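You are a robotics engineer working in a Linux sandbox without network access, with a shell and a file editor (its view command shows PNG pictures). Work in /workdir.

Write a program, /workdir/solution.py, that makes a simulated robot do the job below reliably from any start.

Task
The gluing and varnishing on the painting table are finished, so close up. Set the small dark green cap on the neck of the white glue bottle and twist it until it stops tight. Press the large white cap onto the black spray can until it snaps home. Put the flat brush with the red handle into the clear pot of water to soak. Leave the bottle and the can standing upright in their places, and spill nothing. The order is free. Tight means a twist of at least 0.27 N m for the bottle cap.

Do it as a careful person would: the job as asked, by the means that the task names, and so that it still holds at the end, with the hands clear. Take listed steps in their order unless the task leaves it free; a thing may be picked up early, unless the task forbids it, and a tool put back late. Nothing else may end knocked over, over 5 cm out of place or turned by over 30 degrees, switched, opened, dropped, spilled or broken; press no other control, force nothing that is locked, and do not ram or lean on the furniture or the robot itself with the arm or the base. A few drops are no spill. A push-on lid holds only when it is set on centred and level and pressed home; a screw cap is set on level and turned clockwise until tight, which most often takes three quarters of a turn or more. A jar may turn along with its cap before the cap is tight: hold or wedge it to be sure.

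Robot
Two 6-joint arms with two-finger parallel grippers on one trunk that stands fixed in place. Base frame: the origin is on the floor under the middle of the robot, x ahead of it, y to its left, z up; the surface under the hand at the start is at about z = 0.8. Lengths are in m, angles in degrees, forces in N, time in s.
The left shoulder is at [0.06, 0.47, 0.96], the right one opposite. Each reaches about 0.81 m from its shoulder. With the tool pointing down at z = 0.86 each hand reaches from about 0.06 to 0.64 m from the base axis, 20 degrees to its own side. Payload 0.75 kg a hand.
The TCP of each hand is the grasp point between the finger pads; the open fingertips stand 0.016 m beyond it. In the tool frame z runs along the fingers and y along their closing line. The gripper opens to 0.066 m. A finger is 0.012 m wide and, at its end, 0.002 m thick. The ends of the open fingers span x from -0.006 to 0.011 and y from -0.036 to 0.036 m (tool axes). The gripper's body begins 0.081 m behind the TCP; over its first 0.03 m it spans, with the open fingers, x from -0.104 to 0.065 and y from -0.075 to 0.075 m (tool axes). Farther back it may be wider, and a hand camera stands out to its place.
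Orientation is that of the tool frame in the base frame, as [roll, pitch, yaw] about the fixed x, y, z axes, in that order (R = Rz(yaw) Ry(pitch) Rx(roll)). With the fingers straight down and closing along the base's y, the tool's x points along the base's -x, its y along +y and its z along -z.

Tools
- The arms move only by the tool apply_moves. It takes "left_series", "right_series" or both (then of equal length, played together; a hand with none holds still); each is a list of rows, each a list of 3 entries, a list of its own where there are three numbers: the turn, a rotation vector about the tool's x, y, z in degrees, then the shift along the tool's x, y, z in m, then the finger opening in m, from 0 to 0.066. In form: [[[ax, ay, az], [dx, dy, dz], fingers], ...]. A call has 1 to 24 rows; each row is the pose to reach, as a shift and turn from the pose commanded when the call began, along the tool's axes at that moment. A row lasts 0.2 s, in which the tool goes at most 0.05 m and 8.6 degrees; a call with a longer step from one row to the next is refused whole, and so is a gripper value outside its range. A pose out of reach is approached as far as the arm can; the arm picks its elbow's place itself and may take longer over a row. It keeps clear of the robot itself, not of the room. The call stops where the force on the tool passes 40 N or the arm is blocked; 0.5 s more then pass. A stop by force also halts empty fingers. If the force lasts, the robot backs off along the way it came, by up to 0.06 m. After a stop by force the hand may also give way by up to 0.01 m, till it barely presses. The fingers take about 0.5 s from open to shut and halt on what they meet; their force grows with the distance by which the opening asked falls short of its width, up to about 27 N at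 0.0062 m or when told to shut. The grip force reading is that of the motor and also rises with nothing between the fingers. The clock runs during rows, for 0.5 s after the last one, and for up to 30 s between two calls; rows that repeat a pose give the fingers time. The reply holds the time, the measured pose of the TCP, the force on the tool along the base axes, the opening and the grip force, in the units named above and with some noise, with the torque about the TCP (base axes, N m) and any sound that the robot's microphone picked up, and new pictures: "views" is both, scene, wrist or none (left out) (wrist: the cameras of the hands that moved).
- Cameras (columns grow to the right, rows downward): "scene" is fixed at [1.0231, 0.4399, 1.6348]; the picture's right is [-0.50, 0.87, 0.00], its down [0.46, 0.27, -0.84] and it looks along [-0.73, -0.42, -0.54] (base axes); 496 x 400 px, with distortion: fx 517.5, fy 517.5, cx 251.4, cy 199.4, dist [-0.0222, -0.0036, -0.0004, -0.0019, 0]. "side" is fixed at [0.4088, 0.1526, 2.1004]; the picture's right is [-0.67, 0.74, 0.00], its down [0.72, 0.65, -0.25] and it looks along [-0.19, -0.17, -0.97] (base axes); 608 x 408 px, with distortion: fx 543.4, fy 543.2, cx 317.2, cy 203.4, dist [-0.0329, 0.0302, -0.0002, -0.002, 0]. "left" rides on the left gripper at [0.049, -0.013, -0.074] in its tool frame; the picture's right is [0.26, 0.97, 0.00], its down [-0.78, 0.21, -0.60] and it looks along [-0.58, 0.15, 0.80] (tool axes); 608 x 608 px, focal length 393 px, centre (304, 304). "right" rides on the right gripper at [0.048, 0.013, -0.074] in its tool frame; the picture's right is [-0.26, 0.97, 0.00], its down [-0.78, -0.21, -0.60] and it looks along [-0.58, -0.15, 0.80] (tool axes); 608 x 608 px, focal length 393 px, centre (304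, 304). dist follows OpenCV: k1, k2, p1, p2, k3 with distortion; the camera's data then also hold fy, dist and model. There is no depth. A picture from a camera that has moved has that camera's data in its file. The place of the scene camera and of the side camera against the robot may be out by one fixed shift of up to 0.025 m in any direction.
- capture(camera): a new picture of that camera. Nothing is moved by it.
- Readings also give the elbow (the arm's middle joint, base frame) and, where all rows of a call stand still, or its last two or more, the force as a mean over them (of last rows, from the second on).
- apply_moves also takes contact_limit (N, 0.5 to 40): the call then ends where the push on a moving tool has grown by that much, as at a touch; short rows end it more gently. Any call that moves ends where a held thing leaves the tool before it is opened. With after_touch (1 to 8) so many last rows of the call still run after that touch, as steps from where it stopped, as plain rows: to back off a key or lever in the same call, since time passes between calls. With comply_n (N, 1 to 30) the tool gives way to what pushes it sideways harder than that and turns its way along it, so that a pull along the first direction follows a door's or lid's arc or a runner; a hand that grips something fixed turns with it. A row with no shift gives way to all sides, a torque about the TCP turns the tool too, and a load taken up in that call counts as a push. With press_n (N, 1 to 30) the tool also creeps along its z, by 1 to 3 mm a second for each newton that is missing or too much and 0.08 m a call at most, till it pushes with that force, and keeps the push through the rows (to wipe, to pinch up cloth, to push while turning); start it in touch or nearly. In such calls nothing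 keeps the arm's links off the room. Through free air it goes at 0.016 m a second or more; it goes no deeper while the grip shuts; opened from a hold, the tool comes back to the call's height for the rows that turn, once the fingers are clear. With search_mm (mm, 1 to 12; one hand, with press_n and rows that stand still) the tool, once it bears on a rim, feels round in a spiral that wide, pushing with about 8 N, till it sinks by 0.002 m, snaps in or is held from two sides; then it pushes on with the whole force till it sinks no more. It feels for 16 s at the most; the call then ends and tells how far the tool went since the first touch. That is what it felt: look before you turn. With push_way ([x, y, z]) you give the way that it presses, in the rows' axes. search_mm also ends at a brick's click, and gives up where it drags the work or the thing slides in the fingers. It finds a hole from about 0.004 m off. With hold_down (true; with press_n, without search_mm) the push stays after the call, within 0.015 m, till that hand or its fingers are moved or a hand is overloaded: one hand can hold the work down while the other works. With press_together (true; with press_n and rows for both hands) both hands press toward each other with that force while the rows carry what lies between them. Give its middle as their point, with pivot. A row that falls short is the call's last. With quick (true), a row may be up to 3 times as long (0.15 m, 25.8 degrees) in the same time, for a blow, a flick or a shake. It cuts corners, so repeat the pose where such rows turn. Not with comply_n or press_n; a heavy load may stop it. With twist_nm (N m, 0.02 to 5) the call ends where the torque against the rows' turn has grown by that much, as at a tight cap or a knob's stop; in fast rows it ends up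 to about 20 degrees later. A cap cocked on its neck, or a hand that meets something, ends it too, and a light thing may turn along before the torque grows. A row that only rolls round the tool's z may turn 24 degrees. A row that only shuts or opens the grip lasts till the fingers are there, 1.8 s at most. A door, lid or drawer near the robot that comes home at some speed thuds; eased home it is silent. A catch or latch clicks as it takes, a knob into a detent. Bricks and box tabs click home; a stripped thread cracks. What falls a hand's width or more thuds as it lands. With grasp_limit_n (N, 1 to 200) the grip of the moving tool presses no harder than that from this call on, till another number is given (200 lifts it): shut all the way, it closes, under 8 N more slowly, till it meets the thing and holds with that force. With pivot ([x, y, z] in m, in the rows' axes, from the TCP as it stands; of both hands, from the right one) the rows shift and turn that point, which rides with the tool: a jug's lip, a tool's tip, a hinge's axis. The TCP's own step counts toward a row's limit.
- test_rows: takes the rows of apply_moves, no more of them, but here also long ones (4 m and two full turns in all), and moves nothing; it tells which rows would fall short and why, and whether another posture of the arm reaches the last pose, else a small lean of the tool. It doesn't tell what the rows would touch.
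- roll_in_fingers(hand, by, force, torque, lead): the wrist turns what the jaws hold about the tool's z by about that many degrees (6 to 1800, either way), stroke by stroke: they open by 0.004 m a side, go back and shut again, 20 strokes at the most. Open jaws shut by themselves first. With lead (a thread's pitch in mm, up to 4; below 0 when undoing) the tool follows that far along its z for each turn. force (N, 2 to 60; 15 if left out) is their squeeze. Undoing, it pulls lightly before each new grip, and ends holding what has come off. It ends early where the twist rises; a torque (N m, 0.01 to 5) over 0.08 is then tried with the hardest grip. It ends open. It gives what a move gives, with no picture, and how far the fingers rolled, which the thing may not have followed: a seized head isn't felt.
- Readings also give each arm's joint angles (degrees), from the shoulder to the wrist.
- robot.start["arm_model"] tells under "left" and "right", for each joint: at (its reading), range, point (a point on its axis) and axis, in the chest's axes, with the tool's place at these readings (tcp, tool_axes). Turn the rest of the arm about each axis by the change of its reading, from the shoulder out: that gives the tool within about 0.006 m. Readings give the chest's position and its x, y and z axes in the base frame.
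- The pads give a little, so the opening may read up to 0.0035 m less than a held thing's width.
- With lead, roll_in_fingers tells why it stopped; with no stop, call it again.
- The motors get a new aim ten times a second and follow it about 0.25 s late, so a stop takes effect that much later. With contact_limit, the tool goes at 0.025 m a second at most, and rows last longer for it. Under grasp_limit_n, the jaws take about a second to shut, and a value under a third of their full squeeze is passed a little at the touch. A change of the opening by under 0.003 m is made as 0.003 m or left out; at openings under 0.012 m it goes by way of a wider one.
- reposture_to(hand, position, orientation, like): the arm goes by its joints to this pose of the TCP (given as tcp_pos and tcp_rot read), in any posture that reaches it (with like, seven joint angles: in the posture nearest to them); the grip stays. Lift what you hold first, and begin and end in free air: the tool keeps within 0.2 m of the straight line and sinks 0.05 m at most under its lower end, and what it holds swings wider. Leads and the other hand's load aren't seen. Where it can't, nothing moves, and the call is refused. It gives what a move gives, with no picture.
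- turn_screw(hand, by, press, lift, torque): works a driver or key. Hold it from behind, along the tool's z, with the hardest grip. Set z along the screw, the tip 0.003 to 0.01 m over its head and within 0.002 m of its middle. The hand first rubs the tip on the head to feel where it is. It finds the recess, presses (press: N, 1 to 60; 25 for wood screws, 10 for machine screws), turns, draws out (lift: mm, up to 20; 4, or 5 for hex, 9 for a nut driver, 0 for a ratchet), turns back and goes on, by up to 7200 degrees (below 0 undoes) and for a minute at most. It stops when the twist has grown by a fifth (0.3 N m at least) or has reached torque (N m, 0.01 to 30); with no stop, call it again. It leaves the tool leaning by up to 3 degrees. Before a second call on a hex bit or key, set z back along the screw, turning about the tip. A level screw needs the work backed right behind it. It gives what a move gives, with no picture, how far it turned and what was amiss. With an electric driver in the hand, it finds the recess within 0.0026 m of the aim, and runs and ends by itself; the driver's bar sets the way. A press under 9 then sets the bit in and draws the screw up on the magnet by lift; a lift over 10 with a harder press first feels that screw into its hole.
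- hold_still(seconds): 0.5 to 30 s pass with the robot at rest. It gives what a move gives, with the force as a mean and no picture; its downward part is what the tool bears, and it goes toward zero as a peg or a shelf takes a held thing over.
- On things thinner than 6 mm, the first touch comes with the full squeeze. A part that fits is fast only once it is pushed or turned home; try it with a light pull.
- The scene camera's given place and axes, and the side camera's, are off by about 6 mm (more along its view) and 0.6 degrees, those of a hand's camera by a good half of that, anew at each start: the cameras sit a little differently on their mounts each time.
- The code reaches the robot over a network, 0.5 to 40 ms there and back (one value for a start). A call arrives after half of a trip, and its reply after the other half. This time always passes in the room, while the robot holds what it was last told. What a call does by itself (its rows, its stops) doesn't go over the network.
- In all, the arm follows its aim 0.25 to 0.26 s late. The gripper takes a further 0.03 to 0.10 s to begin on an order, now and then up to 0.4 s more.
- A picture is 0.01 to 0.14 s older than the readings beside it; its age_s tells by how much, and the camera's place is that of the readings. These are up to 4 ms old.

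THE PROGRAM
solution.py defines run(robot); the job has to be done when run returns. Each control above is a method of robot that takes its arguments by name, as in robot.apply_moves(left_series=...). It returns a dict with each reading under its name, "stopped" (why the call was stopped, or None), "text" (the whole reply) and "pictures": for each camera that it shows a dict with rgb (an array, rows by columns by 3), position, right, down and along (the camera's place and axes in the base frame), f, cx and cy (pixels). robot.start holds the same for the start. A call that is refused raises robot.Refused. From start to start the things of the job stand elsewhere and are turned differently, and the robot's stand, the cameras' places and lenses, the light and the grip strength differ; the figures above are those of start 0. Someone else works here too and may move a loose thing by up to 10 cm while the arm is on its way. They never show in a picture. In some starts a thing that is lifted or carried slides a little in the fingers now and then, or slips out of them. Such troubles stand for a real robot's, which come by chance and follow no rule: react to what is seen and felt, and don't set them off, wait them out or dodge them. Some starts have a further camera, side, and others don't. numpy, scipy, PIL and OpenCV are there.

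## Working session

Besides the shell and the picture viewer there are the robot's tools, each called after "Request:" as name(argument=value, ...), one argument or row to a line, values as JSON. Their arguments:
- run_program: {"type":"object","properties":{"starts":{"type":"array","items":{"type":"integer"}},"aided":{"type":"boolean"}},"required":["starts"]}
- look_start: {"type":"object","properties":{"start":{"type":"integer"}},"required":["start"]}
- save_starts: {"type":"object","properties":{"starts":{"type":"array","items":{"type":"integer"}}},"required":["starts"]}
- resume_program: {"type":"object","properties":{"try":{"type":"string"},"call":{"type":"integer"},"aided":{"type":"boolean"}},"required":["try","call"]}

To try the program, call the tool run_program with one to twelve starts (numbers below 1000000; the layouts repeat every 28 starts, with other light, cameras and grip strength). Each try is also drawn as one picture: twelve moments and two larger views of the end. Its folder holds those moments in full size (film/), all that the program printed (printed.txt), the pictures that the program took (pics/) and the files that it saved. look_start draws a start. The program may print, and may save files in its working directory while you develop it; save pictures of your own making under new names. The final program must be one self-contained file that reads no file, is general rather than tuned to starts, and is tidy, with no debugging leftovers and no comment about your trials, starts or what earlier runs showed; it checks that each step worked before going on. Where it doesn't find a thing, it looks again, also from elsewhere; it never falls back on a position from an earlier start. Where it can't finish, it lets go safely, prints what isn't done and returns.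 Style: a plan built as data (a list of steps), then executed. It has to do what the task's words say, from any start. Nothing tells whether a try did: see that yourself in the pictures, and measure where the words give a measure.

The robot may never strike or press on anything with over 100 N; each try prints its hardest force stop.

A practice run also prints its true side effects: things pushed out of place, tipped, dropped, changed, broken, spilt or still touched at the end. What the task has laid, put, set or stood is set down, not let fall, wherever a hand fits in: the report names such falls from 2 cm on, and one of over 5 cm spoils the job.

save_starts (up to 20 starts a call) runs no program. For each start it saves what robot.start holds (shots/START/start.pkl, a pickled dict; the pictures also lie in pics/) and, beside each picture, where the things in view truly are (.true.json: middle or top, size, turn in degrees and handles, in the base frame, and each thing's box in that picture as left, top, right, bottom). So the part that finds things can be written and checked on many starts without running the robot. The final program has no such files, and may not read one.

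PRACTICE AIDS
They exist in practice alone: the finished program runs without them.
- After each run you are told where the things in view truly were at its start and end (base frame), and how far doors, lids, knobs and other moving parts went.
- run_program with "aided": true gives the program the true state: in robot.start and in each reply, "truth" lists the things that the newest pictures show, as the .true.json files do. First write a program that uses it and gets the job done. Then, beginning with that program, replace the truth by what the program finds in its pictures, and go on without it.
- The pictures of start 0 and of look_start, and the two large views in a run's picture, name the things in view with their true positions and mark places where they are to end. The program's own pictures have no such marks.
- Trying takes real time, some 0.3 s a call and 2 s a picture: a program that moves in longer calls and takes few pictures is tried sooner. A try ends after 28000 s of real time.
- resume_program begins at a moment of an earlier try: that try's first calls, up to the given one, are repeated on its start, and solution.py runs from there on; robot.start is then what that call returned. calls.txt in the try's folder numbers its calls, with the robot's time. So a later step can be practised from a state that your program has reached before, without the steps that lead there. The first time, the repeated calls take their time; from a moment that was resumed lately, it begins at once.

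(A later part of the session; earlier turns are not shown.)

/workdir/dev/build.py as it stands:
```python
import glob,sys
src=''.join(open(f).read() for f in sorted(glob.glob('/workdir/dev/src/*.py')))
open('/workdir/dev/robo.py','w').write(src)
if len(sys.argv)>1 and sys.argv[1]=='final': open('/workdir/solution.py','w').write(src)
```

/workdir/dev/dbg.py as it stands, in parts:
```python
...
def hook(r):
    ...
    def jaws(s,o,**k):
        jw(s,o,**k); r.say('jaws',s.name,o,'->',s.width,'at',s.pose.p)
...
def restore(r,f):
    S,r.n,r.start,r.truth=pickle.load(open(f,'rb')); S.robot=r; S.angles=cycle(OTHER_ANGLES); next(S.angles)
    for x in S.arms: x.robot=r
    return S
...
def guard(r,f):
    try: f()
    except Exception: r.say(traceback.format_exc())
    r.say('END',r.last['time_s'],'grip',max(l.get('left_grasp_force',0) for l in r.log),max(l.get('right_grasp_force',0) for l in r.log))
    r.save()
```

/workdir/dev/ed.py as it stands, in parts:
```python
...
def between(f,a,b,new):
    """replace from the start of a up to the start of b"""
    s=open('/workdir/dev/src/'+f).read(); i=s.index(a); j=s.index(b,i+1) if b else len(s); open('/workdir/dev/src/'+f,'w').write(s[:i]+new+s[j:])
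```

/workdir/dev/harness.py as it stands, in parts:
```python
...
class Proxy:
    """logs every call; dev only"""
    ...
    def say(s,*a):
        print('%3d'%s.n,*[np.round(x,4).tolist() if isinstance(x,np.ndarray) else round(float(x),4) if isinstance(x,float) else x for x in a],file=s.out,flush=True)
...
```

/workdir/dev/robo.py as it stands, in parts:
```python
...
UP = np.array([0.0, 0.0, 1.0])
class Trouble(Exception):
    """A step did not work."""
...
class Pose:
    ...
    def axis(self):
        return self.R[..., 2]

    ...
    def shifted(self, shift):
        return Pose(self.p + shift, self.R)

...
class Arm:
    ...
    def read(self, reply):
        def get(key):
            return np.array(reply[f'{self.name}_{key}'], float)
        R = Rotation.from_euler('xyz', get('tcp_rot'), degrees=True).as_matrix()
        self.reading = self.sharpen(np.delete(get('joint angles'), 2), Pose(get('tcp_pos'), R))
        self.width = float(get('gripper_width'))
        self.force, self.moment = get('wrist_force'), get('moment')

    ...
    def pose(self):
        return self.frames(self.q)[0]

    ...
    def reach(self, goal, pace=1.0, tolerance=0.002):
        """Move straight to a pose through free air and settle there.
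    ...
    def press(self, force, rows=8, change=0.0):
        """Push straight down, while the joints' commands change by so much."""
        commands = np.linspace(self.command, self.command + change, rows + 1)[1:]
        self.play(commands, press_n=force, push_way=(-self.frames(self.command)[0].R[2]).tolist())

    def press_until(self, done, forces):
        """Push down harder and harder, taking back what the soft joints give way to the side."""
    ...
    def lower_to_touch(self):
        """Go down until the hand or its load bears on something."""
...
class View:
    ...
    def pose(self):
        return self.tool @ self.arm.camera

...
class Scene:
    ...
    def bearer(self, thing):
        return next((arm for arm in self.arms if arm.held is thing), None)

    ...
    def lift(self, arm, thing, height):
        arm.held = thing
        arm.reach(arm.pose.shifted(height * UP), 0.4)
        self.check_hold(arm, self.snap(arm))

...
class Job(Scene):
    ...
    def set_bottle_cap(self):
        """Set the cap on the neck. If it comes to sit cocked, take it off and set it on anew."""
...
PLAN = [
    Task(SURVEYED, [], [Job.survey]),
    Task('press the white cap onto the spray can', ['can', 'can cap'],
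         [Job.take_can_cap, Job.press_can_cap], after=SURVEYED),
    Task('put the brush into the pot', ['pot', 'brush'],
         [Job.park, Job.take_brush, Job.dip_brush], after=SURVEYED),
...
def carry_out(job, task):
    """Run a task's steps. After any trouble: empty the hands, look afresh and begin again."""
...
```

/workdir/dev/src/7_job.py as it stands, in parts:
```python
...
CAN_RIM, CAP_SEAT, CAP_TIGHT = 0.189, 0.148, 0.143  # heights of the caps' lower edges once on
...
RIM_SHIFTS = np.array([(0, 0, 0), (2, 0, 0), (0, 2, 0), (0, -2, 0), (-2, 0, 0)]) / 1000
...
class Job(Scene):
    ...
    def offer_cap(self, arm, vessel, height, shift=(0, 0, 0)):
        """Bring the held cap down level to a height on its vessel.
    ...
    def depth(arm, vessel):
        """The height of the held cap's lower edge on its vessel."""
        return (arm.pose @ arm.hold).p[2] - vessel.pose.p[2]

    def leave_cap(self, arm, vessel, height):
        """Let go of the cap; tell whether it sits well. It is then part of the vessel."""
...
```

```bash
cd /workdir/dev; python - <<'E'
import numpy as np
R=[l.split() for f in ('t18a.txt','t18b.txt') for l in open(f)]
R=[r for r in R if r[2]!='None' and r[3]!='nan']
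A=np.array([[float(x) for x in r[3:]] for r in R])
print(len(A))
for i in range(A.shape[1]):
    e=np.abs(A[:,i]); print(i,'>4',(e>4).sum(),'>6',(e>6).sum(),'>9',(e>9).sum(),'rms %.2f'%np.sqrt((e**2).mean()), 'max',e.max())
for r,a in zip(R,A):
    if np.abs(a[1:]).max()>4.5: print(*r)
E
```

```text
229
0 >4 50 >6 39 >9 24 rms 5.61 max 37.6
1 >4 37 >6 22 >9 6 rms 4.04 max 34.1
2 >4 37 >6 18 >9 3 rms 3.76 max 34.6
3 >4 34 >6 18 >9 7 rms 3.82 max 34.6
4 >4 34 >6 16 >9 4 rms 3.64 max 34.1
036_start107 177 76 -6.1 -2.8 -6.1 -6.1 -6.1
036_start109 353 52 -5.1 -7.0 -7.0 -7.0 -7.0
036_start109 357 77 -5.0 -6.9 -6.9 -6.9 -6.9
036_start111 172 47 0.5 -7.0 -4.8 -4.8 -4.8
036_start111 175 77 -0.2 -7.7 -5.4 -5.4 -5.4
036_start117 274 0 0.2 7.1 7.1 2.5 2.5
036_start117 277 6 1.3 1.4 -5.8 -2.1 -2.1
036_start117 283 6 14.2 -0.9 -3.0 -4.6 -4.6
036_start117 310 12 -12.0 -2.1 -2.1 -11.9 -4.7
036_start117 312 51 -15.4 -9.3 -8.4 -10.4 -8.1
036_start117 315 83 -20.0 -9.2 -13.0 -15.0 -12.6
036_start61 125 1 -0.8 5.2 5.2 5.2 5.2
036_start61 127 52 -0.3 -6.4 -6.4 -6.4 -6.4
036_start61 130 76 -0.2 -6.2 -6.2 -6.2 -6.2
039_start117 84 5 -4.6 -4.6 -4.6 -4.6 -4.6
039_start117 124 48 -0.9 -6.8 -2.3 -2.3 -2.3
039_start117 200 55 -9.6 -3.7 -9.5 -9.5 -9.5
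039_start117 202 49 -9.0 -3.2 -4.6 -4.6 -4.6
039_start117 208 75 -9.2 -4.8 -4.8 -4.8 -4.8
039_start122 92 52 -10.4 -7.3 -7.3 -7.3 -7.3
039_start122 97 82 -14.7 -5.1 -5.1 -7.7 -7.7
039_start122 99 58 -14.5 -4.8 -4.8 -6.4 -6.4
039_start122 102 83 -14.5 -4.4 -4.4 -6.5 -6.5
039_start134 121 20 0.2 -14.3 -2.8 0.2 0.2
039_start134 123 29 0.2 -15.9 -3.1 0.2 0.2
039_start134 125 24 0.1 -16.0 -3.2 -1.7 -1.7
039_start134 130 78 -4.1 -8.5 -7.3 -5.1 -5.1
039_start135 101 0 37.6 34.1 34.6 34.6 34.1
039_start137 81 0 0.3 7.4 7.4 0.6 7.4
039_start137 84 45 0.7 5.2 5.2 0.5 5.2
039_start137 86 73 0.5 5.0 5.0 0.1 5.0
039_start150 124 54 -16.2 -6.8 -6.8 -6.8 -6.8
039_start150 128 77 -16.3 -3.2 -3.2 -5.1 -3.2
039_start178 87 54 -7.5 -5.7 -6.3 -9.5 -9.5
039_start178 92 76 -7.4 -2.7 -6.2 -9.4 -5.7
037_start130 125 1 -0.7 5.4 5.4 3.0 3.0
037_start130 128 52 -0.9 -7.6 -7.6 -3.8 -3.8
037_start130 133 78 -0.8 -7.5 -7.5 -3.8 -3.8
040_start131 88 69 0.2 4.6 4.6 0.4 0.4
040_start140 81 9 -8.5 -2.0 -2.0 -8.5 -2.0
040_start144 83 20 0.6 -4.9 -3.0 -3.0 -3.0
040_start144 85 25 0.1 -6.1 -4.9 -4.9 -4.9
040_start144 90 76 -0.0 -6.2 -5.1 -5.1 -5.1
```

```bash
cd /workdir/dev/src; cat 5_things.py; cat 3_vision.py
```

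```text
# ---------------------------------------------------------------- the things

class Round:
    """A round thing about its z axis. Profile and rings are (radius, height) pairs in mm."""

    yaws, fewest = [0], 50

    def __init__(self, profile, rings, clear=False, false_tilt=0):
        self.profile, self.rings, self.clear = np.array(profile) / 1000, rings, clear
        self.false_tilt = false_tilt  # the tilt that highlights on a rounded edge can feign
        self.marks = [self.circle(r, z, min(0.003, r / 8)) for r, z in np.array(rings) / 1000]
        self.radius, self.height = self.profile.max(0)
        section = np.vstack([[0, 0], self.profile, [0, self.height]])
        line = polyline(np.insert(section, 1, 0, axis=1), 0.006)[0]
        self.points = np.vstack([self.circle(r, z, 0.006)[0]
                                 for r, z in np.vstack([line[:, ::2], self.profile])])

    @staticmethod
    def circle(radius, height, spacing):
        angle = np.linspace(0, 2 * np.pi, int(2 * np.pi * radius / spacing) + 4, endpoint=False)
        c, s = np.cos(angle), np.sin(angle)
        return np.c_[radius * c, radius * s, height + 0 * c], np.c_[-s, c, 0 * c]

    def radius_at(self, height):
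        return np.interp(height, self.profile[:, 1], self.profile[:, 0], left=0, right=0)

    def with_cap(self, cap, height):
        """This shape under a cap that has its lower edge at a height."""
        def stack(own, added):
            return [(r, z) for r, z in own if z < edge - 1] + [(r, z + edge) for r, z in added]

        edge, waist = 1000 * height, (1000 * self.radius_at(height - 0.002), -0.5)
        return Round(stack(1000 * self.profile, [waist, *1000 * cap.profile]),
                     stack(self.rings, cap.rings))

    def width_at(self, tool):
        """How wide the thing is between the fingers of a tool that is placed in its frame."""
        return 2 * self.radius_at(tool([[0, 0, 0], [0, 0, 0.015]])[:, 2]).max()

    @staticmethod
    def has_colour(views, pose):
        return True

    def outline(self, eye):
        """Points and tangents of the rings and of the silhouette, as far as the eye sees them."""
        parts = list(self.marks)
        wall, way = polyline(np.insert(self.profile, 1, 0, axis=1), 0.003)
        graze = (wall[:, 0] + way[:, 0] / way[:, 2] * (eye[2] - wall[:, 2])) / np.hypot(*eye[:2])
        keep = np.abs(graze) < 0.9
        for side in (1, -1):
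            R = turn('z', bearing(eye) + side * np.degrees(np.arccos(graze[keep])))
            parts.append([np.einsum('nij,nj->ni', R, v[keep]) for v in (wall, way)])
        points, tangents = (np.vstack(v) for v in zip(*parts))
        if self.clear:
            return points, tangents
        distances = np.geomspace(0.002, 0.2, 20)[:, None]
        sight = points[:, None] + unit(eye - points)[:, None] * distances
        hidden = np.hypot(sight[..., 0], sight[..., 1]) < self.radius_at(sight[..., 2]) - 0.0004
        return points[~hidden.any(1)], tangents[~hidden.any(1)]


class Brush:
    """The flat brush: x runs from the handle's end to the bristles, and it lies on z = 0."""

    yaws, fewest = range(0, 360, 4), 28  # the fingers may hide all but the handle's end
    clear, height, false_tilt = False, 0.01, 0
    SIDE = np.array([(-97, 1), (-90, 4), (-80, 6.3), (-65, 8), (-50, 8.3), (-35, 7.3), (-20, 5.3),
                     (-12, 5.2), (0, 7), (10, 10.3), (18, 12), (28, 12.3), (95, 12.5)]) / 1000
    INLAY = np.array([(-66.5, 0), (-64, 2.8), (-56, 4.3), (-38, 4.3), (-29, 2.8), (-26, 0)]) / 1000
    FERRULE = np.array([[(x, -11), (x, 11)] for x in (28.5, 59.5)]) / 1000
    RED = np.array([(x, 0, 8) for x in (-20, -10, 0, 10, 20)]) / 1000
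    TIP = np.array([0.096, 0, 0.005])

    def __init__(self):
        def mark(chains, height):
            lines = [polyline(np.insert(chain, 2, height, axis=1), 0.003) for chain in chains]
            return [np.vstack(parts) for parts in zip(*lines)]
        self.marks = [mark([self.SIDE, self.SIDE * [1, -1]], 0.005),
                      mark([self.INLAY, self.INLAY * [1, -1], *self.FERRULE], 0.009)]
        self.points = np.vstack([self.marks[0][0][::2] + [0, 0, z] for z in (-0.004, 0.004)])

    def width_at(self, tool):
        return 2 * np.interp(tool([PAD_TIP])[0, 0], *self.SIDE.T)

    def has_colour(self, views, pose):
        """Whether the handle shows red in the views."""
        colours = np.vstack([
            view.look_up(view.image * view.free[..., None], view.project(self.RED, pose))
            for view in views])
        red, green, blue = colours[colours.any(1)].T
        return np.sum((red > 1.6 * green) & (red > 1.6 * blue)) > 0.3 * len(red)

    def outline(self, eye):
        """Points and tangents of the marks; none if seen edge on, where any one edge would fit."""
        edge_on = abs(eye[2] - self.TIP[2]) < 0.008
        return [np.vstack(parts)[:0 if edge_on else None] for parts in zip(*self.marks)]


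SHAPES = {
    'bottle': Round([(27, 0), (27.2, 95), (12, 138), (12, 157)],
                    [(27, 0), (27.4, 77.6), (27.4, 87.6), (10.7, 157)]),
    'bottle cap': Round([(15, 0), (15, 17), (13.8, 18)], [(15, 0), (13.8, 18)], false_tilt=7.5),
    'can': Round([(32.5, 0), (32.5, 188), (29, 190), (20, 205), (13.4, 209), (13.4, 213),
                  (6.5, 214), (5.9, 228.8)], [(32, 0), (32.5, 188.2), (13.4, 213), (5.9, 228.8)]),
    'can cap': Round([(33, 0), (31.9, 51.5), (30.5, 54)], [(33.1, 0), (31.4, 52.9)], false_tilt=6),
    'pot': Round([(46.5, 0), (46.5, 97), (43, 106), (42.5, 119)],
                 [(46, 0), (46.2, 40), (42.5, 119)], clear=True),
    'brush': Brush(),
}


# ---------------------------------------------------------------- finding the things

SCATTER = np.random.default_rng(0).normal(0, 1.5, (2500, 6))  # in standard deviations
CELL = 0.002
GRID = np.stack(np.meshgrid(np.arange(0.15, 0.68, CELL), np.arange(-0.52, 0.52, CELL)), -1)


def shared_edges(views, height):
    """The edge directions, as doubled angles, that the views agree on in a level plane."""
    total, count = 0, 0.5
    for view in views:
        pixels = view.project(np.insert(GRID, 2, TABLE + height, axis=2)).astype(np.float32)
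        seen = cv2.erode(view.look_up(view.free, pixels), np.ones((3, 3)))
        flattened = cv2.remap(view.image, pixels, None, cv2.INTER_LINEAR)
        total = total + seen * edge_directions(flattened, 10)
        count = count + seen
    return np.complex64(total / count)


def table_edge(views):
    """The x at which the bright table top begins."""
    strip = np.insert(GRID[np.abs(GRID[:, 0, 1]) < 0.3, :100], 2, TABLE, axis=2)
    shades = []
    for view in views:
        pixels = view.project(strip)
        seen = view.look_up(view.free, pixels)
        shades.append(np.where(seen, view.look_up(view.image[..., 0], pixels), np.nan))
    profile = np.nanpercentile(shades, 35, axis=(0, 1))
    rise = profile[4:] - profile[:-4]
    return strip[0, np.nonzero(rise > 0.6 * np.nanmax(rise))[0][-1] + 1, 0]


def candidates(shape, views, count=6):
    """The likeliest poses for a shape that stands on the table."""
    fields = [shared_edges(views, points[0, 2]) for points, _ in shape.marks]
    scores = np.zeros((len(shape.yaws), *GRID.shape[:2]), np.float32)
    half = int(np.abs(shape.points[:, :2]).max() / CELL) + 2
    for score, yaw in zip(scores, shape.yaws):
        for field, mark in zip(fields, shape.marks):
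            points, tangents = (v @ turn('z', yaw).T for v in mark)
            template = np.zeros((2 * half + 1, 2 * half + 1), np.complex64)
            column, row = np.rint(points[:, :2] / CELL).astype(int).T + half
            np.add.at(template, (row, column), -(tangents @ [1, 1j, 0]) ** 2)
            for part in (np.real, np.imag):
                score += cv2.filter2D(part(field), -1, part(template),
                                      borderType=cv2.BORDER_CONSTANT)
    best = scores.max(0)
    rows, columns = np.nonzero(best == cv2.dilate(best, np.ones((7, 7))))
    order = np.argsort(-best[rows, columns])[:count]
    return [Pose([*GRID[r, c], TABLE], turn('z', shape.yaws[scores[:, r, c].argmax()]))
            for r, c in zip(rows[order], columns[order])]


def fit_shape(shape, frame, spread, views, offset=Pose(), start=np.zeros(6)):
    """Fit a shape at an offset from a frame, which may be off by spread in its own axes."""
    return fit_outline(shape.outline, lambda x: frame.nudged(x * spread) @ offset, start, views,
                       (16, 10, 6, 4, 3, 2), shape.fewest)


def track(shape, frame, spread, view, offset=Pose()):
    """Fit a shape to one view, starting from the likeliest of many poses round the expected one."""
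    points, tangents = (v[::2] for v in shape.outline(((frame @ offset).inverse() @ view.pose).p))
    scattered = Pose(SCATTER[:, :3] * spread[:3], from_rotvec(SCATTER[:, 3:] * spread[3:]))
    pixels, ahead = (view.project(scattered(offset(v)), frame)
                     for v in (points, points + 1e-4 * tangents))
    normals = unit(ahead - pixels) @ [1j, 1]
    scores = (view.look_up(view.grain(), pixels) * normals ** 2).real.sum(1)
    starts = [np.zeros(6), *SCATTER[np.argsort(-scores)[:5]]]
    return best_fit(fit_shape(shape, frame, spread, [view], offset, start) for start in starts)


def best_fit(fits):
    return max(fits, key=lambda fit: fit[1], default=(None, 0.0))


# ---------------------------------------------------------------- pictures

class View:
    """A picture from a hand camera, placed by the arm's calibration."""

    def __init__(self, arm, picture):
        self.arm, self.opening = arm, arm.width
        self.rgb = picture['rgb']
        self.image = cv2.GaussianBlur(self.rgb.astype(np.float32), (0, 0), 0.8)
        self.focal, self.centre = picture['f'], np.array([picture['cx'], picture['cy']]) - 0.5
        tool = camera_pose(picture) @ arm.camera_as_read.inverse()
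        self.reading = arm.sharpen(arm.reading, tool)
        self.free = np.ones(self.rgb.shape[:2], np.uint8)  # pixels that the hand does not cover

    @property
    def tool(self):
        return self.arm.frames(self.reading + self.arm.offsets)[0]

    @property
    def pose(self):
        return self.tool @ self.arm.camera

    def project(self, points, frame=Pose()):
        """Pixels of points that are given in a frame."""
        local = (self.pose.inverse() @ frame)(points)
        return local[..., :2] / np.maximum(local[..., 2:], 0.01) * self.focal + self.centre

    def rays(self, pixels):
        """Unit directions through pixels, in the camera's axes."""
        return unit(np.c_[(pixels - self.centre) / self.focal, np.ones(len(pixels))])

    def cover(self, points, frame):
        """Rule out the part of the picture that a convex body hides."""
        points = points[(self.pose.inverse() @ frame)(points)[:, 2] > 0.005]
        if len(points):
            hull = cv2.convexHull(self.project(points, frame).clip(-5000, 5000).astype(np.int32))
            cv2.fillConvexPoly(self.free, hull, 0)
            cv2.polylines(self.free, [hull], True, 0, 8)

    def cover_fingers(self, opening=None):
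        self.free = np.ones_like(self.free)
        for finger in both_fingers(FINGER[FINGER[:, 2] > -0.06], opening or self.opening):
            self.cover(finger, self.tool)

    def look_up(self, image, pixels):
        """An image's values at pixels; 0 beyond its border."""
        column, row = np.moveaxis(np.rint(pixels).astype(int), -1, 0)
        rows, columns = image.shape[:2]
        inside = (column > 2) & (row > 2) & (column < columns - 3) & (row < rows - 3)
        return (image[row * inside, column * inside].T * inside.T).T

    def grain(self):
        """The direction of the edges round each pixel, as doubled angles."""
        field = edge_directions(self.image, 4) * self.free
        real, imaginary = (cv2.GaussianBlur(part, (0, 0), 3) for part in (field.real, field.imag))
        return real + 1j * imaginary

    def trace(self, outline, pose):
        """The points of an outline that are in sight, with their pixels and normals."""
        points, tangents = outline((pose.inverse() @ self.pose).p)
        pixels = self.project(points, pose)
        normals = unit(self.project(points + 1e-4 * tangents, pose) - pixels)[:, ::-1] * [1, -1]
        seen = self.look_up(self.free, pixels) > 0
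        return points[seen], pixels[seen], normals[seen]

    def edges(self, pixels, normals, reach):
        """Distance along each normal to the best edge within reach, and that edge's contrast.

        Only edges that run square to the normal count.
        """
        steps = np.arange(-reach - 2, reach + 3)
        lines = pixels[:, None] + normals[:, None] * steps[:, None]
        sideways = normals[:, None, ::-1] * [1, -1]
        profiles = np.array([cv2.remap(self.image, (lines + k * sideways).astype(np.float32), None,
                                       cv2.INTER_LINEAR, borderMode=cv2.BORDER_REPLICATE)
                             for k in (-1.5, 0, 1.5)])
        slope = np.linalg.norm((profiles[:, :, 2:] - profiles[:, :, :-2]).mean(0), axis=2)
        skew = np.linalg.norm(profiles[2] - profiles[0], axis=2)[:, 2:-2] / 1.5
        before, here, after = slope[:, :-2], slope[:, 1:-1], slope[:, 2:]
        peaks = ((here >= before) & (here >= after) & (skew < 0.45 * here)) * here
        peaks = peaks * self.look_up(self.free, lines[:, 2:-2])
        best = np.argmax(np.sqrt(peaks) * np.exp(-0.5 * (steps[2:-2] / reach) ** 2), axis=1)
        a, b, c, contrast = (v[np.arange(len(best)), best] for v in (before, here, after, peaks))
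        return best - reach + (c - a) / np.maximum(4 * b - 2 * a - 2 * c, 1e-6), contrast


def edge_directions(image, faint):
    """Each pixel's edge normal as a doubled angle; edges that are much over faint count in full."""
    root = np.sqrt(image)
    slope = cv2.Sobel(root, -1, 1, 0) + 1j * cv2.Sobel(root, -1, 0, 1)
    return (slope ** 2).sum(2) / ((np.abs(slope) ** 2).sum(2) + faint)


def fit_outline(outline, place, x, views, reaches, fewest=50):
    """Move a model until its outline lies on the edges in the views.

    outline(eye) gives points and tangents in the model's frame; place(x) gives the model's pose
    for x, in standard deviations. Returns the pose and the share of the outline that has an edge.
    With under the fewest points in sight, the missing ones count as without an edge.
    """
    pose, support = place(x), 0.0
    for reach in reaches:
        nearby = [place(x + d) for d in np.eye(len(x)) * 1e-3]
        gaps, slopes, hits = [], [], []
        for view in views:
            points, pixels, normals = view.trace(outline, pose)
            if len(points) < 8:
                continue
            gap, contrast = view.edges(pixels, normals, reach)
            slope = np.stack([((view.project(points, other) - pixels) * normals).sum(1) / 1e-3
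                              for other in nearby], 1)
            gaps.append(gap[contrast > 4])
            slopes.append(slope[contrast > 4])
            distance = np.linalg.norm(pose(points) - view.pose.p, axis=1)
            tolerance = np.maximum(1.2, 4e-4 * view.focal / distance)
            hits.extend((contrast > 4) & (np.abs(gap) < tolerance))
        if not hits:
            return pose, 0.0
        gaps, slopes, start = np.concatenate(gaps), np.vstack(slopes), x
        for scale in (1.0, 0.6, 0.4):
            x = robust_step(x, slopes @ (x - start) - gaps, slopes, scale * reach, 1 + reach / 3)
        pose, support = place(x), np.sum(hits) / max(len(hits), fewest)
    return pose, support


def polyline(corners, spacing):
    """Points and tangents along a chain of corners."""
    pieces = []
    for a, b in zip(corners, corners[1:]):
        count = int(np.linalg.norm(b - a) / spacing) + 1
        share = (np.arange(count)[:, None] + 0.5) / count
        pieces.append(np.c_[a + share * (b - a), np.tile(unit(b - a), (count, 1))])
    pieces = np.vstack(pieces)
    return pieces[:, :3], pieces[:, 3:]
```

```bash
cd /workdir/dev/src; cat 1_geometry.py; cat 4_calibration.py; cd ..; cat full.py dbg.py rep.py e3.py
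```

```text
"""Close up the painting table: cap the spray can and the glue bottle, and put the brush to soak.

The hand cameras survey the table, which also calibrates both arms. Each thing is then found by
fitting its outline to the pictures, and looked at again from close by before it is touched.
Lengths are in metres, angles in degrees, forces in newtons.
"""
from contextlib import suppress
from copy import copy
from dataclasses import dataclass, replace
from functools import cache
from itertools import combinations, cycle, islice, product

import cv2
import numpy as np
from scipy.spatial import cKDTree
from scipy.spatial.transform import Rotation

TABLE = 0.8
UP = np.array([0.0, 0.0, 1.0])


class Trouble(Exception):
    """A step did not work."""


# ---------------------------------------------------------------- geometry

def unit(v):
    return v / np.maximum(np.linalg.norm(v, axis=-1, keepdims=True), 1e-12)


def turn(axis, degrees):
    """Rotation matrices about the x, y or z axis."""
    angle = np.radians(degrees)
    k = 'xyz'.index(axis)
    i, j = (k + 1) % 3, (k + 2) % 3
    R = np.zeros(np.shape(angle) + (3, 3))
    R[..., k, k] = 1
    R[..., i, i] = R[..., j, j] = np.cos(angle)
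    R[..., j, i], R[..., i, j] = np.sin(angle), -np.sin(angle)
    return R


def from_rotvec(v):
    return Rotation.from_rotvec(v, degrees=True).as_matrix()


def to_rotvec(R):
    return Rotation.from_matrix(R).as_rotvec(degrees=True)


def swing(a, b):
    """The least rotation that takes direction a to direction b."""
    return Rotation.align_vectors([b], [a])[0].as_matrix()


def angle_between(a, b):
    return np.degrees(np.arccos(np.clip(unit(a) @ unit(b), -1, 1)))


def bearing(v):
    return np.degrees(np.arctan2(v[1], v[0]))


def pointing(heading, tilt=0.0, roll=0.0):
    """Tool axes: fingers down, leant by tilt toward heading, then rolled about themselves."""
    return turn('z', heading) @ turn('y', 180 - tilt) @ turn('z', roll)


class Pose:
    """A place p with axes R; both may have a leading batch axis."""

    def __init__(self, p=(0, 0, 0), R=np.eye(3)):
        self.p, self.R = np.array(p, float), np.array(R, float)

    @property
    def axis(self):
        return self.R[..., 2]

    def __call__(self, points):
        """Take an array of points from this frame into its parent."""
        return np.asarray(points) @ self.R.swapaxes(-1, -2) + self.p[..., None, :]

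    def __matmul__(self, other):
        return Pose(self.p + self.R @ other.p, self.R @ other.R)

    def inverse(self):
        return Pose(-self.R.T @ self.p, self.R.T)

    def shifted(self, shift):
        return Pose(self.p + shift, self.R)

    def over(self, point):
        """The same pose, shifted level until it is straight over or under a point."""
        return self.shifted((point - self.p) * [1, 1, 0])

    def nudged(self, six):
        """Shift and turn along the pose's own axes."""
        return self @ Pose(six[:3], from_rotvec(six[3:]))

    def offset_to(self, other):
        """The shift and turn, along the pose's own axes, that lead to another pose."""
        step = self.inverse() @ other
        return np.r_[step.p, to_rotvec(step.R)]


def jacobian(function, x, step=1e-3):
    value = function(x)
    return value, np.stack([(function(x + d) - value) / step for d in np.eye(len(x)) * step], -1)


def robust_step(x, residual, slope, scale, noise):
    """One Gauss-Newton step that ignores residuals far over scale; x has a unit normal prior."""
    weight = 1 / (1 + (residual / scale) ** 2) ** 2 / noise ** 2
    normal = slope.T @ (slope * weight[:, None]) + np.eye(len(x))
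    return x - np.linalg.solve(normal, slope.T @ (weight * residual) + x)


def block(near, far, spacing=0.009):
    """Points on a solid between two rectangles, each given as (x0, x1, y0, y1, z)."""
    near, far = np.array(near), np.array(far)
    span = np.maximum(near[[1, 3]] - near[[0, 2]], far[[1, 3]] - far[[0, 2]])
    counts = np.ceil(np.abs(np.r_[span, far[4] - near[4]]) / spacing).astype(int) + 1
    grid = np.stack(np.meshgrid(*[np.linspace(0, 1, n) for n in counts]), -1).reshape(-1, 3)
    u, v, w = grid[((grid == 0) | (grid == 1)).any(1)].T
    x0, x1, y0, y1, z = (near + w[:, None] * (far - near)).T
    return np.c_[x0 + u * (x1 - x0), y0 + v * (y1 - y0), z]


# ---------------------------------------------------------------- calibration

def calibrate_camera(arm, views):
    """Find the camera's place on the hand from the fingers, which stay sharp in a mean picture."""
    mean = copy(views[0])
    mean.image, mean.free = np.mean([v.image for v in views], 0), np.ones_like(mean.free)
    sides = [polyline(corners, 0.0012) for corners in both_fingers(FINGER_OUTLINE, FULLY_OPEN)]
    outline = [np.vstack(parts) for parts in zip(*sides)]
    spread = np.array([0.004, 0.004, 0.004, 0.5, 0.5, 0.5])
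    camera, tool = mean.pose, mean.tool

    def fit(guess):
        def place(x):
            return camera @ camera.nudged((guess + x) * spread).inverse() @ tool
        return fit_outline(lambda eye: outline, place, np.zeros(6), [mean], (20, 12, 8, 5, 3))

    guesses = product(*[np.linspace(-2.1, 2.1, 7)] * 2, (-1.6, 0, 1.6), [0], [0], [0])
    fingers, support = best_fit(fit(np.array(guess)) for guess in guesses)
    if support < 0.8:
        raise Trouble(f'the {arm.name} camera does not show its fingers')
    arm.camera = fingers.inverse() @ camera


def features(view):
    """Rays, descriptors and 'lies on wood' flags of a view's feature points."""
    grey = cv2.cvtColor(view.rgb, cv2.COLOR_RGB2GRAY)
    sift = cv2.SIFT_create(1500, contrastThreshold=0.012, enable_precise_upscale=True)
    keys, descriptors = sift.detectAndCompute(grey, view.free)
    if len(keys) < 2:
        return np.zeros((2, 3)), np.zeros((2, 128)), np.zeros(2, bool)
    pixels = np.array([key.pt for key in keys])
    red, _, blue = cv2.blur(view.image, (11, 11))[tuple(pixels[:, ::-1].astype(int).T)].T
    return (view.rays(pixels), np.sqrt(descriptors / descriptors.sum(1, keepdims=True)),
            (red > 1.15 * blue) & (red > 70))


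def match(a, b):
    """Index pairs of descriptors that are clearly each other's best match."""
    likeness = a @ b.T
    best = likeness.argmax(1)
    second, first = np.partition(likeness, -2, axis=1)[:, -2:].T
    good = (1 - first < 0.56 * (1 - second)) & (likeness.argmax(0)[best] == np.arange(len(a)))
    return np.nonzero(good)[0], best[good]


def calibrate_joints(arms, views):
    """Find the joint offsets at which all views agree with each other and with the table's plane.

    Each camera may also lean a little about the fingertips, which the fingers alone cannot tell.
    """
    found = [features(view) for view in views]
    rows = []
    for i, j in combinations(range(len(views)), 2):
        if np.linalg.norm(views[i].pose.p - views[j].pose.p) > 0.03:
            (rays_a, a, wood_a), (rays_b, b, wood_b) = found[i], found[j]
            m, n = match(a, b)
            if len(m) >= 10:
                on_wood = wood_a[m] & wood_b[n]
                pairs = np.c_[np.full((len(m), 2), (i, j)), rays_a[m], rays_b[n], on_wood]
                rows.append(pairs[::len(m) // 120 + 1])
    if len(rows) < len(views):
        raise Trouble('the pictures have too little in common')
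    rows = np.vstack(rows)
    (first, second), wood = rows[:, :2].T.astype(int), rows[:, 8] > 0
    spread = np.array([0.7, 0.7, 0.7, 2.5, 2.5, 2.5, 0.3, 0.3])
    cameras = [arm.camera for arm in arms]

    def errors(x):
        """Pixel distances from the epipolar lines, and along them for points on the table."""
        for arm, camera, angles in zip(arms, cameras, x.reshape(2, 8) * spread):
            arm.offsets, arm.camera = angles[:6], Pose(R=from_rotvec([*angles[6:], 0])) @ camera
        poses = [view.pose for view in views]
        p, R = np.array([c.p for c in poses]), np.array([c.R for c in poses])
        a = np.einsum('nij,nj->ni', R[first], rows[:, 2:5])
        b = np.einsum('nij,nj->ni', R[second], rows[:, 5:8])
        baseline = unit(p[second] - p[first])
        normal_a, normal_b = np.cross(baseline, a), np.cross(baseline, b)
        across = (normal_a * b).sum(1) / np.sqrt((normal_a ** 2 + normal_b ** 2).sum(1))
        hits = p[first] + a * ((TABLE - p[first, 2]) / np.minimum(a[:, 2], -0.05))[:, None]
        along = (np.cross(unit(hits - p[second]), b) * unit(normal_b)).sum(1)
        return np.r_[across, 0.7 * along[wood]] * views[0].focal

    x = np.zeros(16)
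    for scale in (32, 24, 16, 12, 8, 6, 4, 3, 2, 1.4, 1, 0.7, 0.5, 0.5, 0.5):
        x = robust_step(x, *jacobian(errors, x), scale, max(scale, 1.5))
    if np.mean(np.abs(errors(x)[:len(rows)]) < 1) < 0.4:
        raise Trouble('the pictures do not agree with each other')


import sys; sys.path.insert(0,'/workdir/dev')
import dbg,robo
def run(robot):
    r=dbg.Proxy(robot); dbg.hook(r); dbg.guard(r,lambda:robo.run(r))
"""dev hooks: logs estimates against the truth, checkpoints"""
import robo,pickle,os,time,traceback,numpy as np,cv2
from robo import *
from harness import Proxy
NM={'bottle':'glue bottle','bottle cap':'bottle cap','can':'spray can','can cap':'spray can cap','pot':'brush pot','brush':'small brush'}
def tr(r,name):
    t=r.truth.get(NM[name]); return t and (t['centre'],t.get('yaw'),t.get('tilt'))
def hook(r):
    last={}
    bf=robo.best_fit
    def best_fit(fits):
        o=bf(fits); last['fit']=o; return o
    robo.best_fit=best_fit
    loc=Scene.locate
    def locate(s,thing,views):
        b=thing.pose; ok=loc(s,thing,views); p,sup=last['fit']; t=tr(r,thing.name)
        r.say('LOCATE',thing.name,len(views),ok,'sup',round(sup,2),'p',p and p.p,'moved',b and p and np.round((p.p-b.p)*1e3,1),'err',t and p and np.round((p.p[:2]-t[0][:2])*1e3,1))
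        return ok
    Scene.locate=locate
    sp=Scene.spot
    def spot(s,thing,view):
        b=thing.pose; ok=sp(s,thing,view); p,sup=last['fit']; t=tr(r,thing.name)
        r.say('locate',thing.name,1,ok,'sup',round(sup,2),'p',p.p,'moved',np.round((p.p-b.p)*1e3,1),'err',t and np.round((p.p[:2]-t[0][:2])*1e3,1))
        overlay(r,view,thing.shape,p,'loc_'+thing.name)
        return ok
    Scene.spot=spot
    ch=Scene.check_hold
    def check_hold(s,arm,view):
        b=arm.hold; n=arm.held.name; sh=arm.held.shape
        try: return ch(s,arm,view)
        finally:
            p,sup=last['fit']; h=view.tool.inverse()@p
            r.say('hold',n,'sup',round(sup,2),'p',np.round(h.p*1e3,1),'change',np.round((h.p-b.p)*1e3,1),np.round(to_rotvec(h.R@b.R.T),1),'w',arm.width,'truth',tr(r,n))
            overlay(r,view,sh,p,'hold_'+n)
    Scene.check_hold=check_hold
    pr=Scene.seems_gone
    def seems_gone(s,thing,view):
        o=pr(s,thing,view); r.say('gone?',thing.name,int(o),round(last['fit'][1],2),tr(r,thing.name)); return o
    Scene.seems_gone=seems_gone
    lc=Job.leave_cap
    def leave_cap(s,arm,vessel,height):
        tk=robo.track
        def track(shape,*a):
            o=tk(shape,*a); r.say('presence',vessel.name,'' if shape is vessel.shape else 'capped',round(o[1],2),tr(r,vessel.name)); overlay(r,a[2],shape,o[0],'pres_'+vessel.name+'c'*(shape is not vessel.shape)); return o
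        robo.track=track
        try: return lc(s,arm,vessel,height)
        finally: robo.track=tk
    Job.leave_cap=leave_cap
    ps=Arm.press
    def press(s,*a,**k):
        o=ps(s,*a,**k); r.say('press',a[:2],'p',s.pose.p,'F',s.force,'Mz',s.moment[2],'q6',round(s.q[5])); return o
    Arm.press=press
    def wrap(f):
        def g(J):
            r.say('=====',f.__name__,r.last['time_s']); save(r,J,False)
            try: return f(J)
            except Exception as e: r.say('!!!!!',repr(e) if isinstance(e,Trouble) else traceback.format_exc()); raise
            finally:
                if f.__name__=='dip_brush' and 'fit' in last: r.say('brush fit',last['fit'][1],last['fit'][0].p,tr(r,'brush'))
        return g
    for t in {id(t):t for t in PLAN}.values(): t.steps=[wrap(f) for f in t.steps]
    Scene.make_safe=wrap(Scene.make_safe)
    sn=Scene.snap
    def snap(s,arm):
        last['view']=sn(s,arm); return last['view']
    Scene.snap=snap
    re=Arm.reach
    def reach(s,goal,*a,**k):
        n=r.n; o=re(s,goal,*a,**k); e=goal.offset_to(s.pose)
        r.say('reach',s.name,goal.p,'calls',r.n-n,'err',np.round(e[:3]*1e3,1),np.round(e[3:],1),'q',np.round(s.q)); return o
    Arm.reach=reach
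    rp=Arm.reposture
    def reposture(s,q):
        q0=s.q; t=r.last['time_s']
        try: rp(s,q)
        finally: r.say('reposture',s.name,np.round(q0),'->',np.round(q),'err',np.round(s.q-q,1),'dt',r.last['time_s']-t)
    Arm.reposture=reposture
    jw=Arm.jaws
    def jaws(s,o,**k):
        jw(s,o,**k); r.say('jaws',s.name,o,'->',s.width,'at',s.pose.p)
    Arm.jaws=jaws
def overlay(r,v,sh,pose,tag):
    im=v.rgb[...,::-1].copy(); im[v.free==0]=im[v.free==0]//2+np.uint8([60,0,0])
    uv=v.project(sh.outline((pose.inverse()@v.pose).p)[0],pose)
    for u in uv.clip(-1e4,1e4): cv2.circle(im,tuple(int(k) for k in np.rint(u*8)),9,(0,0,255),-1,cv2.LINE_AA,3)
    os.makedirs('ov',exist_ok=True); cv2.imwrite('ov/%03d_%s.jpg'%(r.n,tag.replace(' ','_')),im)
def save(r,S,say=True):
    S.robot=None; an=S.angles; S.angles=None
    for x in S.arms: x.robot=None
    pickle.dump((S,r.n,r.start,r.truth),open('ck_%03d.pkl'%r.n,'wb')); S.robot=r; S.angles=an
    for x in S.arms: x.robot=r
    if say: r.say('checkpoint',r.n)
def restore(r,f):
    S,r.n,r.start,r.truth=pickle.load(open(f,'rb')); S.robot=r; S.angles=cycle(OTHER_ANGLES); next(S.angles)
    for x in S.arms: x.robot=r
    return S
def state(r,a,*names):
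    r.say('   ',a.name,'p',a.pose.p,'F',a.force,'M',a.moment,'w',a.width,'q6',round(a.q[5],1),*[tr(r,n) for n in names])
def guard(r,f):
    try: f()
    except Exception: r.say(traceback.format_exc())
    r.say('END',r.last['time_s'],'grip',max(l.get('left_grasp_force',0) for l in r.log),max(l.get('right_grasp_force',0) for l in r.log))
    r.save()
"""short report of dev runs"""
import sys,glob,re
for d in sorted(sum([glob.glob('/workdir/runs/'+a+'*') for a in sys.argv[1:]],[])):
    print('#####',d.split('/')[-1]); L=open(d+'/dev.txt').read().split('\n')
    for l in L:
        m=re.search(r'sup (\S+)',l); p=re.search(r'presence .* (0\.\d+|1\.0) \(',l)
        if any(k in l for k in('!!!!!','REFUSED','Traceback','Error','END','False',' >> ','make_safe')) and 'heard: snap' not in l or (m and float(m[1])<(.45 if 'LOCATE' in l else .55)) or (p and 'capped' in l and float(p[1])<.6): print(l[:200])
    print(open(d+'/printed.txt').read().strip()[-600:])
import sys; sys.path.insert(0,'/workdir/dev')
import dbg,robo
from dbg import *
CK=open('/workdir/dev/ck.txt').read().strip()
def run(robot):
    r=dbg.Proxy(robot); dbg.hook(r)
    def go():
        J=restore(r,CK); r.say('===== press_can_cap'); J.press_can_cap(); r.say('===== done')
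    dbg.guard(r,go)
```

```bash
cd /workdir/dev; python - <<'E'
from ed import *
between('7_job.py','    def press_can_cap(self):','    # The brush\n','''    def push_home(self, arm):
        """Press the held cap and tell whether it snapped. If not, it ends lifted off the can."""
        def has_snapped():
            return 'snap' in arm.reports

        arm.reports = ''
        arm.press_until(lambda: has_snapped() or self.depth(arm, self.can) < CAN_RIM - 0.007,
                        range(2, 15, 2))
        arm.press(1, 5)
        if has_snapped():
            return True
        arm.reach(arm.pose.shifted(0.015 * UP), 0.3, 0.005)
        if has_snapped():  # it went home as the push eased, so the can hangs on it
            arm.lower_to_touch()
            return True
        arm.reach(arm.pose.shifted(0.045 * UP), 0.4, 0.005)
        return False

    def press_can_cap(self):
        """Press the cap until it snaps. If it rides on the rim, try again just beside."""
        arm = self.bearer(self.can_cap)
        creep = 0.0005 + 0.009 * arm.hold.axis[0] ** 2  # a leaning hand slips forward as it presses
        for shift in RIM_SHIFTS + [creep, 0, 0]:
            self.offer_cap(arm, self.can, CAN_RIM + 0.008, shift)
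            if self.push_home(arm):
                break
        else:
            raise Trouble('the can cap did not snap home')
        if not self.leave_cap(arm, self.can, CAN_RIM):
            raise Trouble('the can cap did not stay on')

''')
E
cat ed.py; sed -n 160,215p src/7_job.py; python build.py; ls ../runs/040_start131 | head -40; grep -n "=====" ../runs/040_start131/dev.txt
```

```text
def sub(f,a,b,n=1):
    s=open('/workdir/dev/src/'+f).read(); assert s.count(a)>=1,(f,a); s=s.replace(a,b) if n==0 else s.replace(a,b,n); open('/workdir/dev/src/'+f,'w').write(s)
def between(f,a,b,new):
    """replace from the start of a up to the start of b"""
    s=open('/workdir/dev/src/'+f).read(); i=s.index(a); j=s.index(b,i+1) if b else len(s); open('/workdir/dev/src/'+f,'w').write(s[:i]+new+s[j:])
        """Let go of the cap; tell whether it sits well. It is then part of the vessel."""
        cap, place = arm.held, arm.held.pose
        self.let_go(arm, 0.05, UP)
        del self.things[cap.name]
        view = self.unhidden(self.snap(arm), vessel)
        pose, capped = track(cap.shape, vessel.pose, vessel.spread, view, Pose(height * UP))
        _, bare = track(vessel.shape, vessel.pose, vessel.spread, view)
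        if capped < min(SURELY_SEEN, bare):
            self.things[cap.name], cap.pose = cap, place
            return False
        vessel.pose = vessel.pose.over(pose.p)
        vessel.shape, cap.on_table = vessel.shape.with_cap(cap.shape, height), False
        return True

    # The spray can

    def take_can_cap(self):
        """The cap is nearly as wide as the jaws, so they sweep onto it from the side."""
        arm, cap = self.nearest_arm(self.can_cap.pose.p), self.can_cap
        over_can = self.can.pose.p + UP * 0.33
        for tilt in range(0, 61, 10):
            posture = arm.solve(Pose(over_can, pointing(bearing(over_can - arm.shoulder), tilt)))
            if posture is not None and arm.at_ease(posture):
                break

        def plan():
            point, options = cap.pose.p + UP * 0.042, []
            for cost, R in from_above(arm, point, [tilt, tilt + 15, tilt + 30]):
                grasp = Pose(point, R) @ Pose(-PAD_MIDDLE)
                beside = grasp.shifted(0.03 * backward(grasp))
                options.append((cost, [beside.shifted(0.04 * UP), beside, grasp]))
            return self.obstacles(arm, cap, opening=FULLY_OPEN).choose(options)

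        self.pick_up(arm, cap, plan, FULLY_OPEN)

    def push_home(self, arm):
        """Press the held cap and tell whether it snapped. If not, it ends lifted off the can."""
        def has_snapped():
            return 'snap' in arm.reports

        arm.reports = ''
        arm.press_until(lambda: has_snapped() or self.depth(arm, self.can) < CAN_RIM - 0.007,
                        range(2, 15, 2))
        arm.press(1, 5)
        if has_snapped():
            return True
        arm.reach(arm.pose.shifted(0.015 * UP), 0.3, 0.005)
        if has_snapped():  # it went home as the push eased, so the can hangs on it
            arm.lower_to_touch()
            return True
        arm.reach(arm.pose.shifted(0.045 * UP), 0.4, 0.005)
        return False

    def press_can_cap(self):
        """Press the cap until it snaps. If it rides on the rim, try again just beside."""
        arm = self.bearer(self.can_cap)
calls.txt
ck_000.pkl
ck_033.pkl
ck_047.pkl
ck_063.pkl
ck_064.pkl
ck_079.pkl
ck_100.pkl
ck_103.pkl
ck_155.pkl
ck_172.pkl
ck_189.pkl
ck_224.pkl
ck_260.pkl
ck_292.pkl
ck_326.pkl
ck_362.pkl
ck_384.pkl
ck_433.pkl
ck_475.pkl
dev.txt
film
film.png
log.pkl
ov
pics
printed.txt
solution.py
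1:  0 ===== survey 0.0
8: 33 ===== take_can_cap 63.6
18: 47 ===== press_can_cap 100.0
34: 63 ===== park 126.3
35: 64 ===== take_brush 130.4
45: 79 ===== dip_brush 150.8
55:100 ===== park 193.4
56:103 ===== bring_bottle 208.1
83:155 ===== take_bottle_cap 266.1
92:172 ===== set_bottle_cap 284.6
107:189 ===== make_safe 306.2
112:224 ===== make_safe 377.1
117:260 ===== make_safe 450.7
122:292 ===== make_safe 517.8
127:326 ===== make_safe 588.5
132:362 ===== make_safe 663.5
133:362 ===== park 663.5
134:362 ===== return_bottle 663.5
148:384 ===== make_safe 693.1
167:433 ===== park 815.3
168:433 ===== return_bottle 815.3
194:475 ===== park 863.4
```

```bash
cd /workdir/dev; sed -n 92,111p ../runs/040_start131/dev.txt | cut -c1-220; cat harness.py; grep -n "def leave_cap" -A22 src_old6/7_job.py | head -40
```

```text
172 ===== set_bottle_cap 284.6
174 hold bottle cap sup 0.88 p [-1.3, 0.3, 17.2] change [-0.1, 0.1, 0.1] [0.1, -0.3, -0.0] w 0.028 truth ([0.367, 0.056, 1.017], -82.0, 0)
174 locate bottle 1 True sup 0.76 p [0.342, 0.0291, 0.8017] moved [2.2, -0.6, -0.6] err [-1.0, 3.1]
176 reach left [0.3411, 0.03, 0.9909] calls 2 err [-0.8, -0.8, -0.4] [-0.1, -0.5, -0.1] q [58.0, 35.0, 50.0, -0.0, 94.0, 0.0]
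177 hold bottle cap sup 0.8 p [-1.2, 0.2, 17.3] change [0.1, -0.1, 0.1] [0.2, -0.1, 0.0] w 0.028 truth ([0.342, 0.027, 0.986], -82.0, 1)
177 gone? bottle 0 0.77 ([0.343, 0.026, 0.878], -131.0, 0)
182 reach left [0.3412, 0.03, 0.979] calls 5 err [0.4, -0.4, 1.4] [0.4, 0.1, -0.3] q [57.0, 35.0, 53.0, 0.0, 92.0, 0.0]
183 reach left [0.3406, 0.0301, 0.9777] calls 1 err [0.1, -0.1, -0.2] [-0.0, -0.0, 0.0] q [57.0, 35.0, 53.0, 0.0, 92.0, 0.0]
184 press (2,) p [0.3403, 0.0307, 0.9705] F [14.0, -22.9, 8.1] Mz 0.04 q6 0
185 press (1, 5) p [0.3404, 0.0306, 0.9704] F [12.9, -22.2, 8.1] Mz 0.02 q6 0
186 jaws left 0.048 -> 0.048 at [0.3403, 0.0308, 0.97]
188 reach left [0.3404, 0.0306, 1.0204] calls 2 err [-0.2, -0.0, 1.6] [-0.0, 0.1, 0.1] q [57.0, 36.0, 44.0, 0.0, 99.0, 0.0]
189 presence bottle capped 0.45 ([0.343, 0.026, 0.878], -131.0, 0)
189 presence bottle  0.64 ([0.343, 0.026, 0.878], -131.0, 0)
189 !!!!! Trouble('the bottle cap did not stay on')
189 ===== make_safe 306.2
224 LOCATE bottle 14 True sup 0.6 p [0.3417, 0.0302, 0.8006] moved [-0.3, 1.1, -1.0] err [-1.3, 4.2]
224 LOCATE can 14 True sup 0.56 p [0.3902, -0.2098, 0.7993] moved [2.3, 4.7, -0.1] err [1.2, 6.2]
224 LOCATE pot 14 True sup 0.53 p [0.472, -0.0907, 0.8023] moved [0.3, -0.3, 1.2] err [-0.0, 6.3]
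224 LOCATE bottle cap 14 False sup 0.18 p [0.3889, 0.1262, 0.7978] moved [0.6, -5.9, 0.4] err [46.9, 97.2]
import pickle,time,numpy as np
class Proxy:
    """logs every call; dev only"""
    def __init__(s,robot):
        s._r=robot; s.start=robot.start; s.Refused=robot.Refused; s.log=[]; s.n=0; s.out=open('dev.txt','w'); s.truth={}; s.last=robot.start
        s.keep('start',{},robot.start)
    def say(s,*a):
        print('%3d'%s.n,*[np.round(x,4).tolist() if isinstance(x,np.ndarray) else round(float(x),4) if isinstance(x,float) else x for x in a],file=s.out,flush=True)
    def keep(s,name,kw,r):
        e={k:v for k,v in r.items() if k not in('pictures',)}
        e['pictures']={c:{k:v for k,v in p.items() if k!='rgb'} for c,p in r.get('pictures',{}).items()}
        e['call']=name; e['n']=s.n; e['kw']=kw; s.log.append(e)
        for t in r.get('truth') or []: s.truth[t['name']]=t
    def save(s): pickle.dump(s.log,open('log.pkl','wb'))
    def __getattr__(s,name):
        f=getattr(s._r,name)
        def call(**kw):
            try: r=f(**kw)
            except s.Refused as e: s.say('REFUSED',name,str(e)); raise
            s.n+=1; s.keep(name,kw,r)
            if 'left_tcp_pos' in r: s.last=r
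            keys=('time_s','tcp_pos','tcp_rot','wrist_force','mean force','moment','gripper_width','grasp_force','joint angles','elbow','chest','joints allow','taken','stops so far')
            x=[l for l in r['text'].split('\n') if not any(k in l.split(':')[0] for k in keys)]
            if x and name!='capture': s.say('   >>',name,x)
            return r
        return call
157:    def leave_cap(self, arm, vessel, height):
158-        """Let go of the cap and see that it stays on. It is part of the vessel from then on."""
159-        cap, place = arm.held, arm.held.pose
160-        arm.press(1, 5)
161-        self.let_go(arm, 0.05, UP)
162-        del self.things[cap.name]
163-        view = self.unhidden(self.snap(arm), vessel)
164-        pose, capped = track(cap.shape, vessel.pose, vessel.spread, view, Pose(height * UP))
165-        _, bare = track(vessel.shape, vessel.pose, vessel.spread, view)
166-        if capped < min(SURELY_SEEN, bare):
167-            self.things[cap.name], cap.pose = cap, place
168-            raise Trouble(f'the {cap.name} did not stay on')
169-        vessel.pose = vessel.pose.over(pose.p)
170-        vessel.shape, cap.on_table = vessel.shape.with_cap(cap.shape, height), False
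171-
172-    # The spray can
173-
174-    def take_can_cap(self):
175-        """The cap is nearly as wide as the jaws, so they sweep onto it from the side."""
176-        arm, cap = self.nearest_arm(self.can_cap.pose.p), self.can_cap
177-        over_can = self.can.pose.p + UP * 0.33
178-        for tilt in range(0, 61, 10):
179-            posture = arm.solve(Pose(over_can, pointing(bearing(over_can - arm.shoulder), tilt)))
```

```bash
cd /workdir/dev; cat > e4.py <<'E'
import sys; sys.path.insert(0,'/workdir/dev')
import dbg,robo
from dbg import *
CK=open('/workdir/dev/ck.txt').read().strip()
def run(robot):
    r=dbg.Proxy(robot); dbg.hook(r)
    def go():
        J=restore(r,CK); arm,cap=J.twister,J.bottle_cap
        grasp=arm.pose.shifted(-0.053*UP)
        arm.reach(grasp,0.3,0.001); arm.jaws(0.0); r.say('width',arm.width,2*cap.shape.radius-0.004)
        J.lift(arm,cap,0.03)
        r.say('===== set'); J.set_bottle_cap(); r.say('===== done')
        for t in PLAN[4:]: 
            r.say(t.goal, carry_out(J,t))
    dbg.guard(r,go)
E
echo /workdir/runs/040_start131/ck_189.pkl > ck.txt; cp e4.py ../solution.py
```

```text
(no output)
```

Request:
resume_program(
  try="040_start131",
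  call=189,
  aided=true,
)

```text
start 131: the program ran to its end; ended at 530 s after 163 calls; force stops 0; side effects: none; picture: runs/041_start131/film.png
truly, at the start (base frame, m): glue bottle middle [0.484, 0.021, 0.878], turned -132.0 degrees; spray can middle [0.387, -0.221, 0.905], turned 23.0 degrees; small brush middle [0.313, -0.068, 0.805], turned -99.0 degrees; brush pot middle [0.472, -0.097, 0.86], turned -148.0 degrees; spray nozzle middle [0.387, -0.221, 1.022], slid to -0.0 (shut 0.0, open 0.003); spray can cap middle [0.41, -0.31, 0.827], turned -90.0 degrees; bottle cap middle [0.39, 0.13, 0.809], turned -90.0 degrees
truly, at the end (base frame, m): glue bottle middle [0.481, 0.022, 0.878], turned -134.0 degrees; spray can middle [0.389, -0.216, 0.905], turned 24.0 degrees; small brush middle [0.493, -0.087, 0.893], turned -159.0 degrees; brush pot middle [0.472, -0.097, 0.86], turned -148.0 degrees; spray can cap middle [0.389, -0.216, 1.016], turned -98.0 degrees; spray nozzle middle [0.389, -0.216, 1.022], slid to -0.0 (shut 0.0, open 0.003); bottle cap middle [0.481, 0.022, 0.951], turned -167.0 degrees
truly, parts that move: spray nozzle slides from 0 (shut) to 3 (open) mm: -0 at the start, -0 to -0 on the way, -0 at the end
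```

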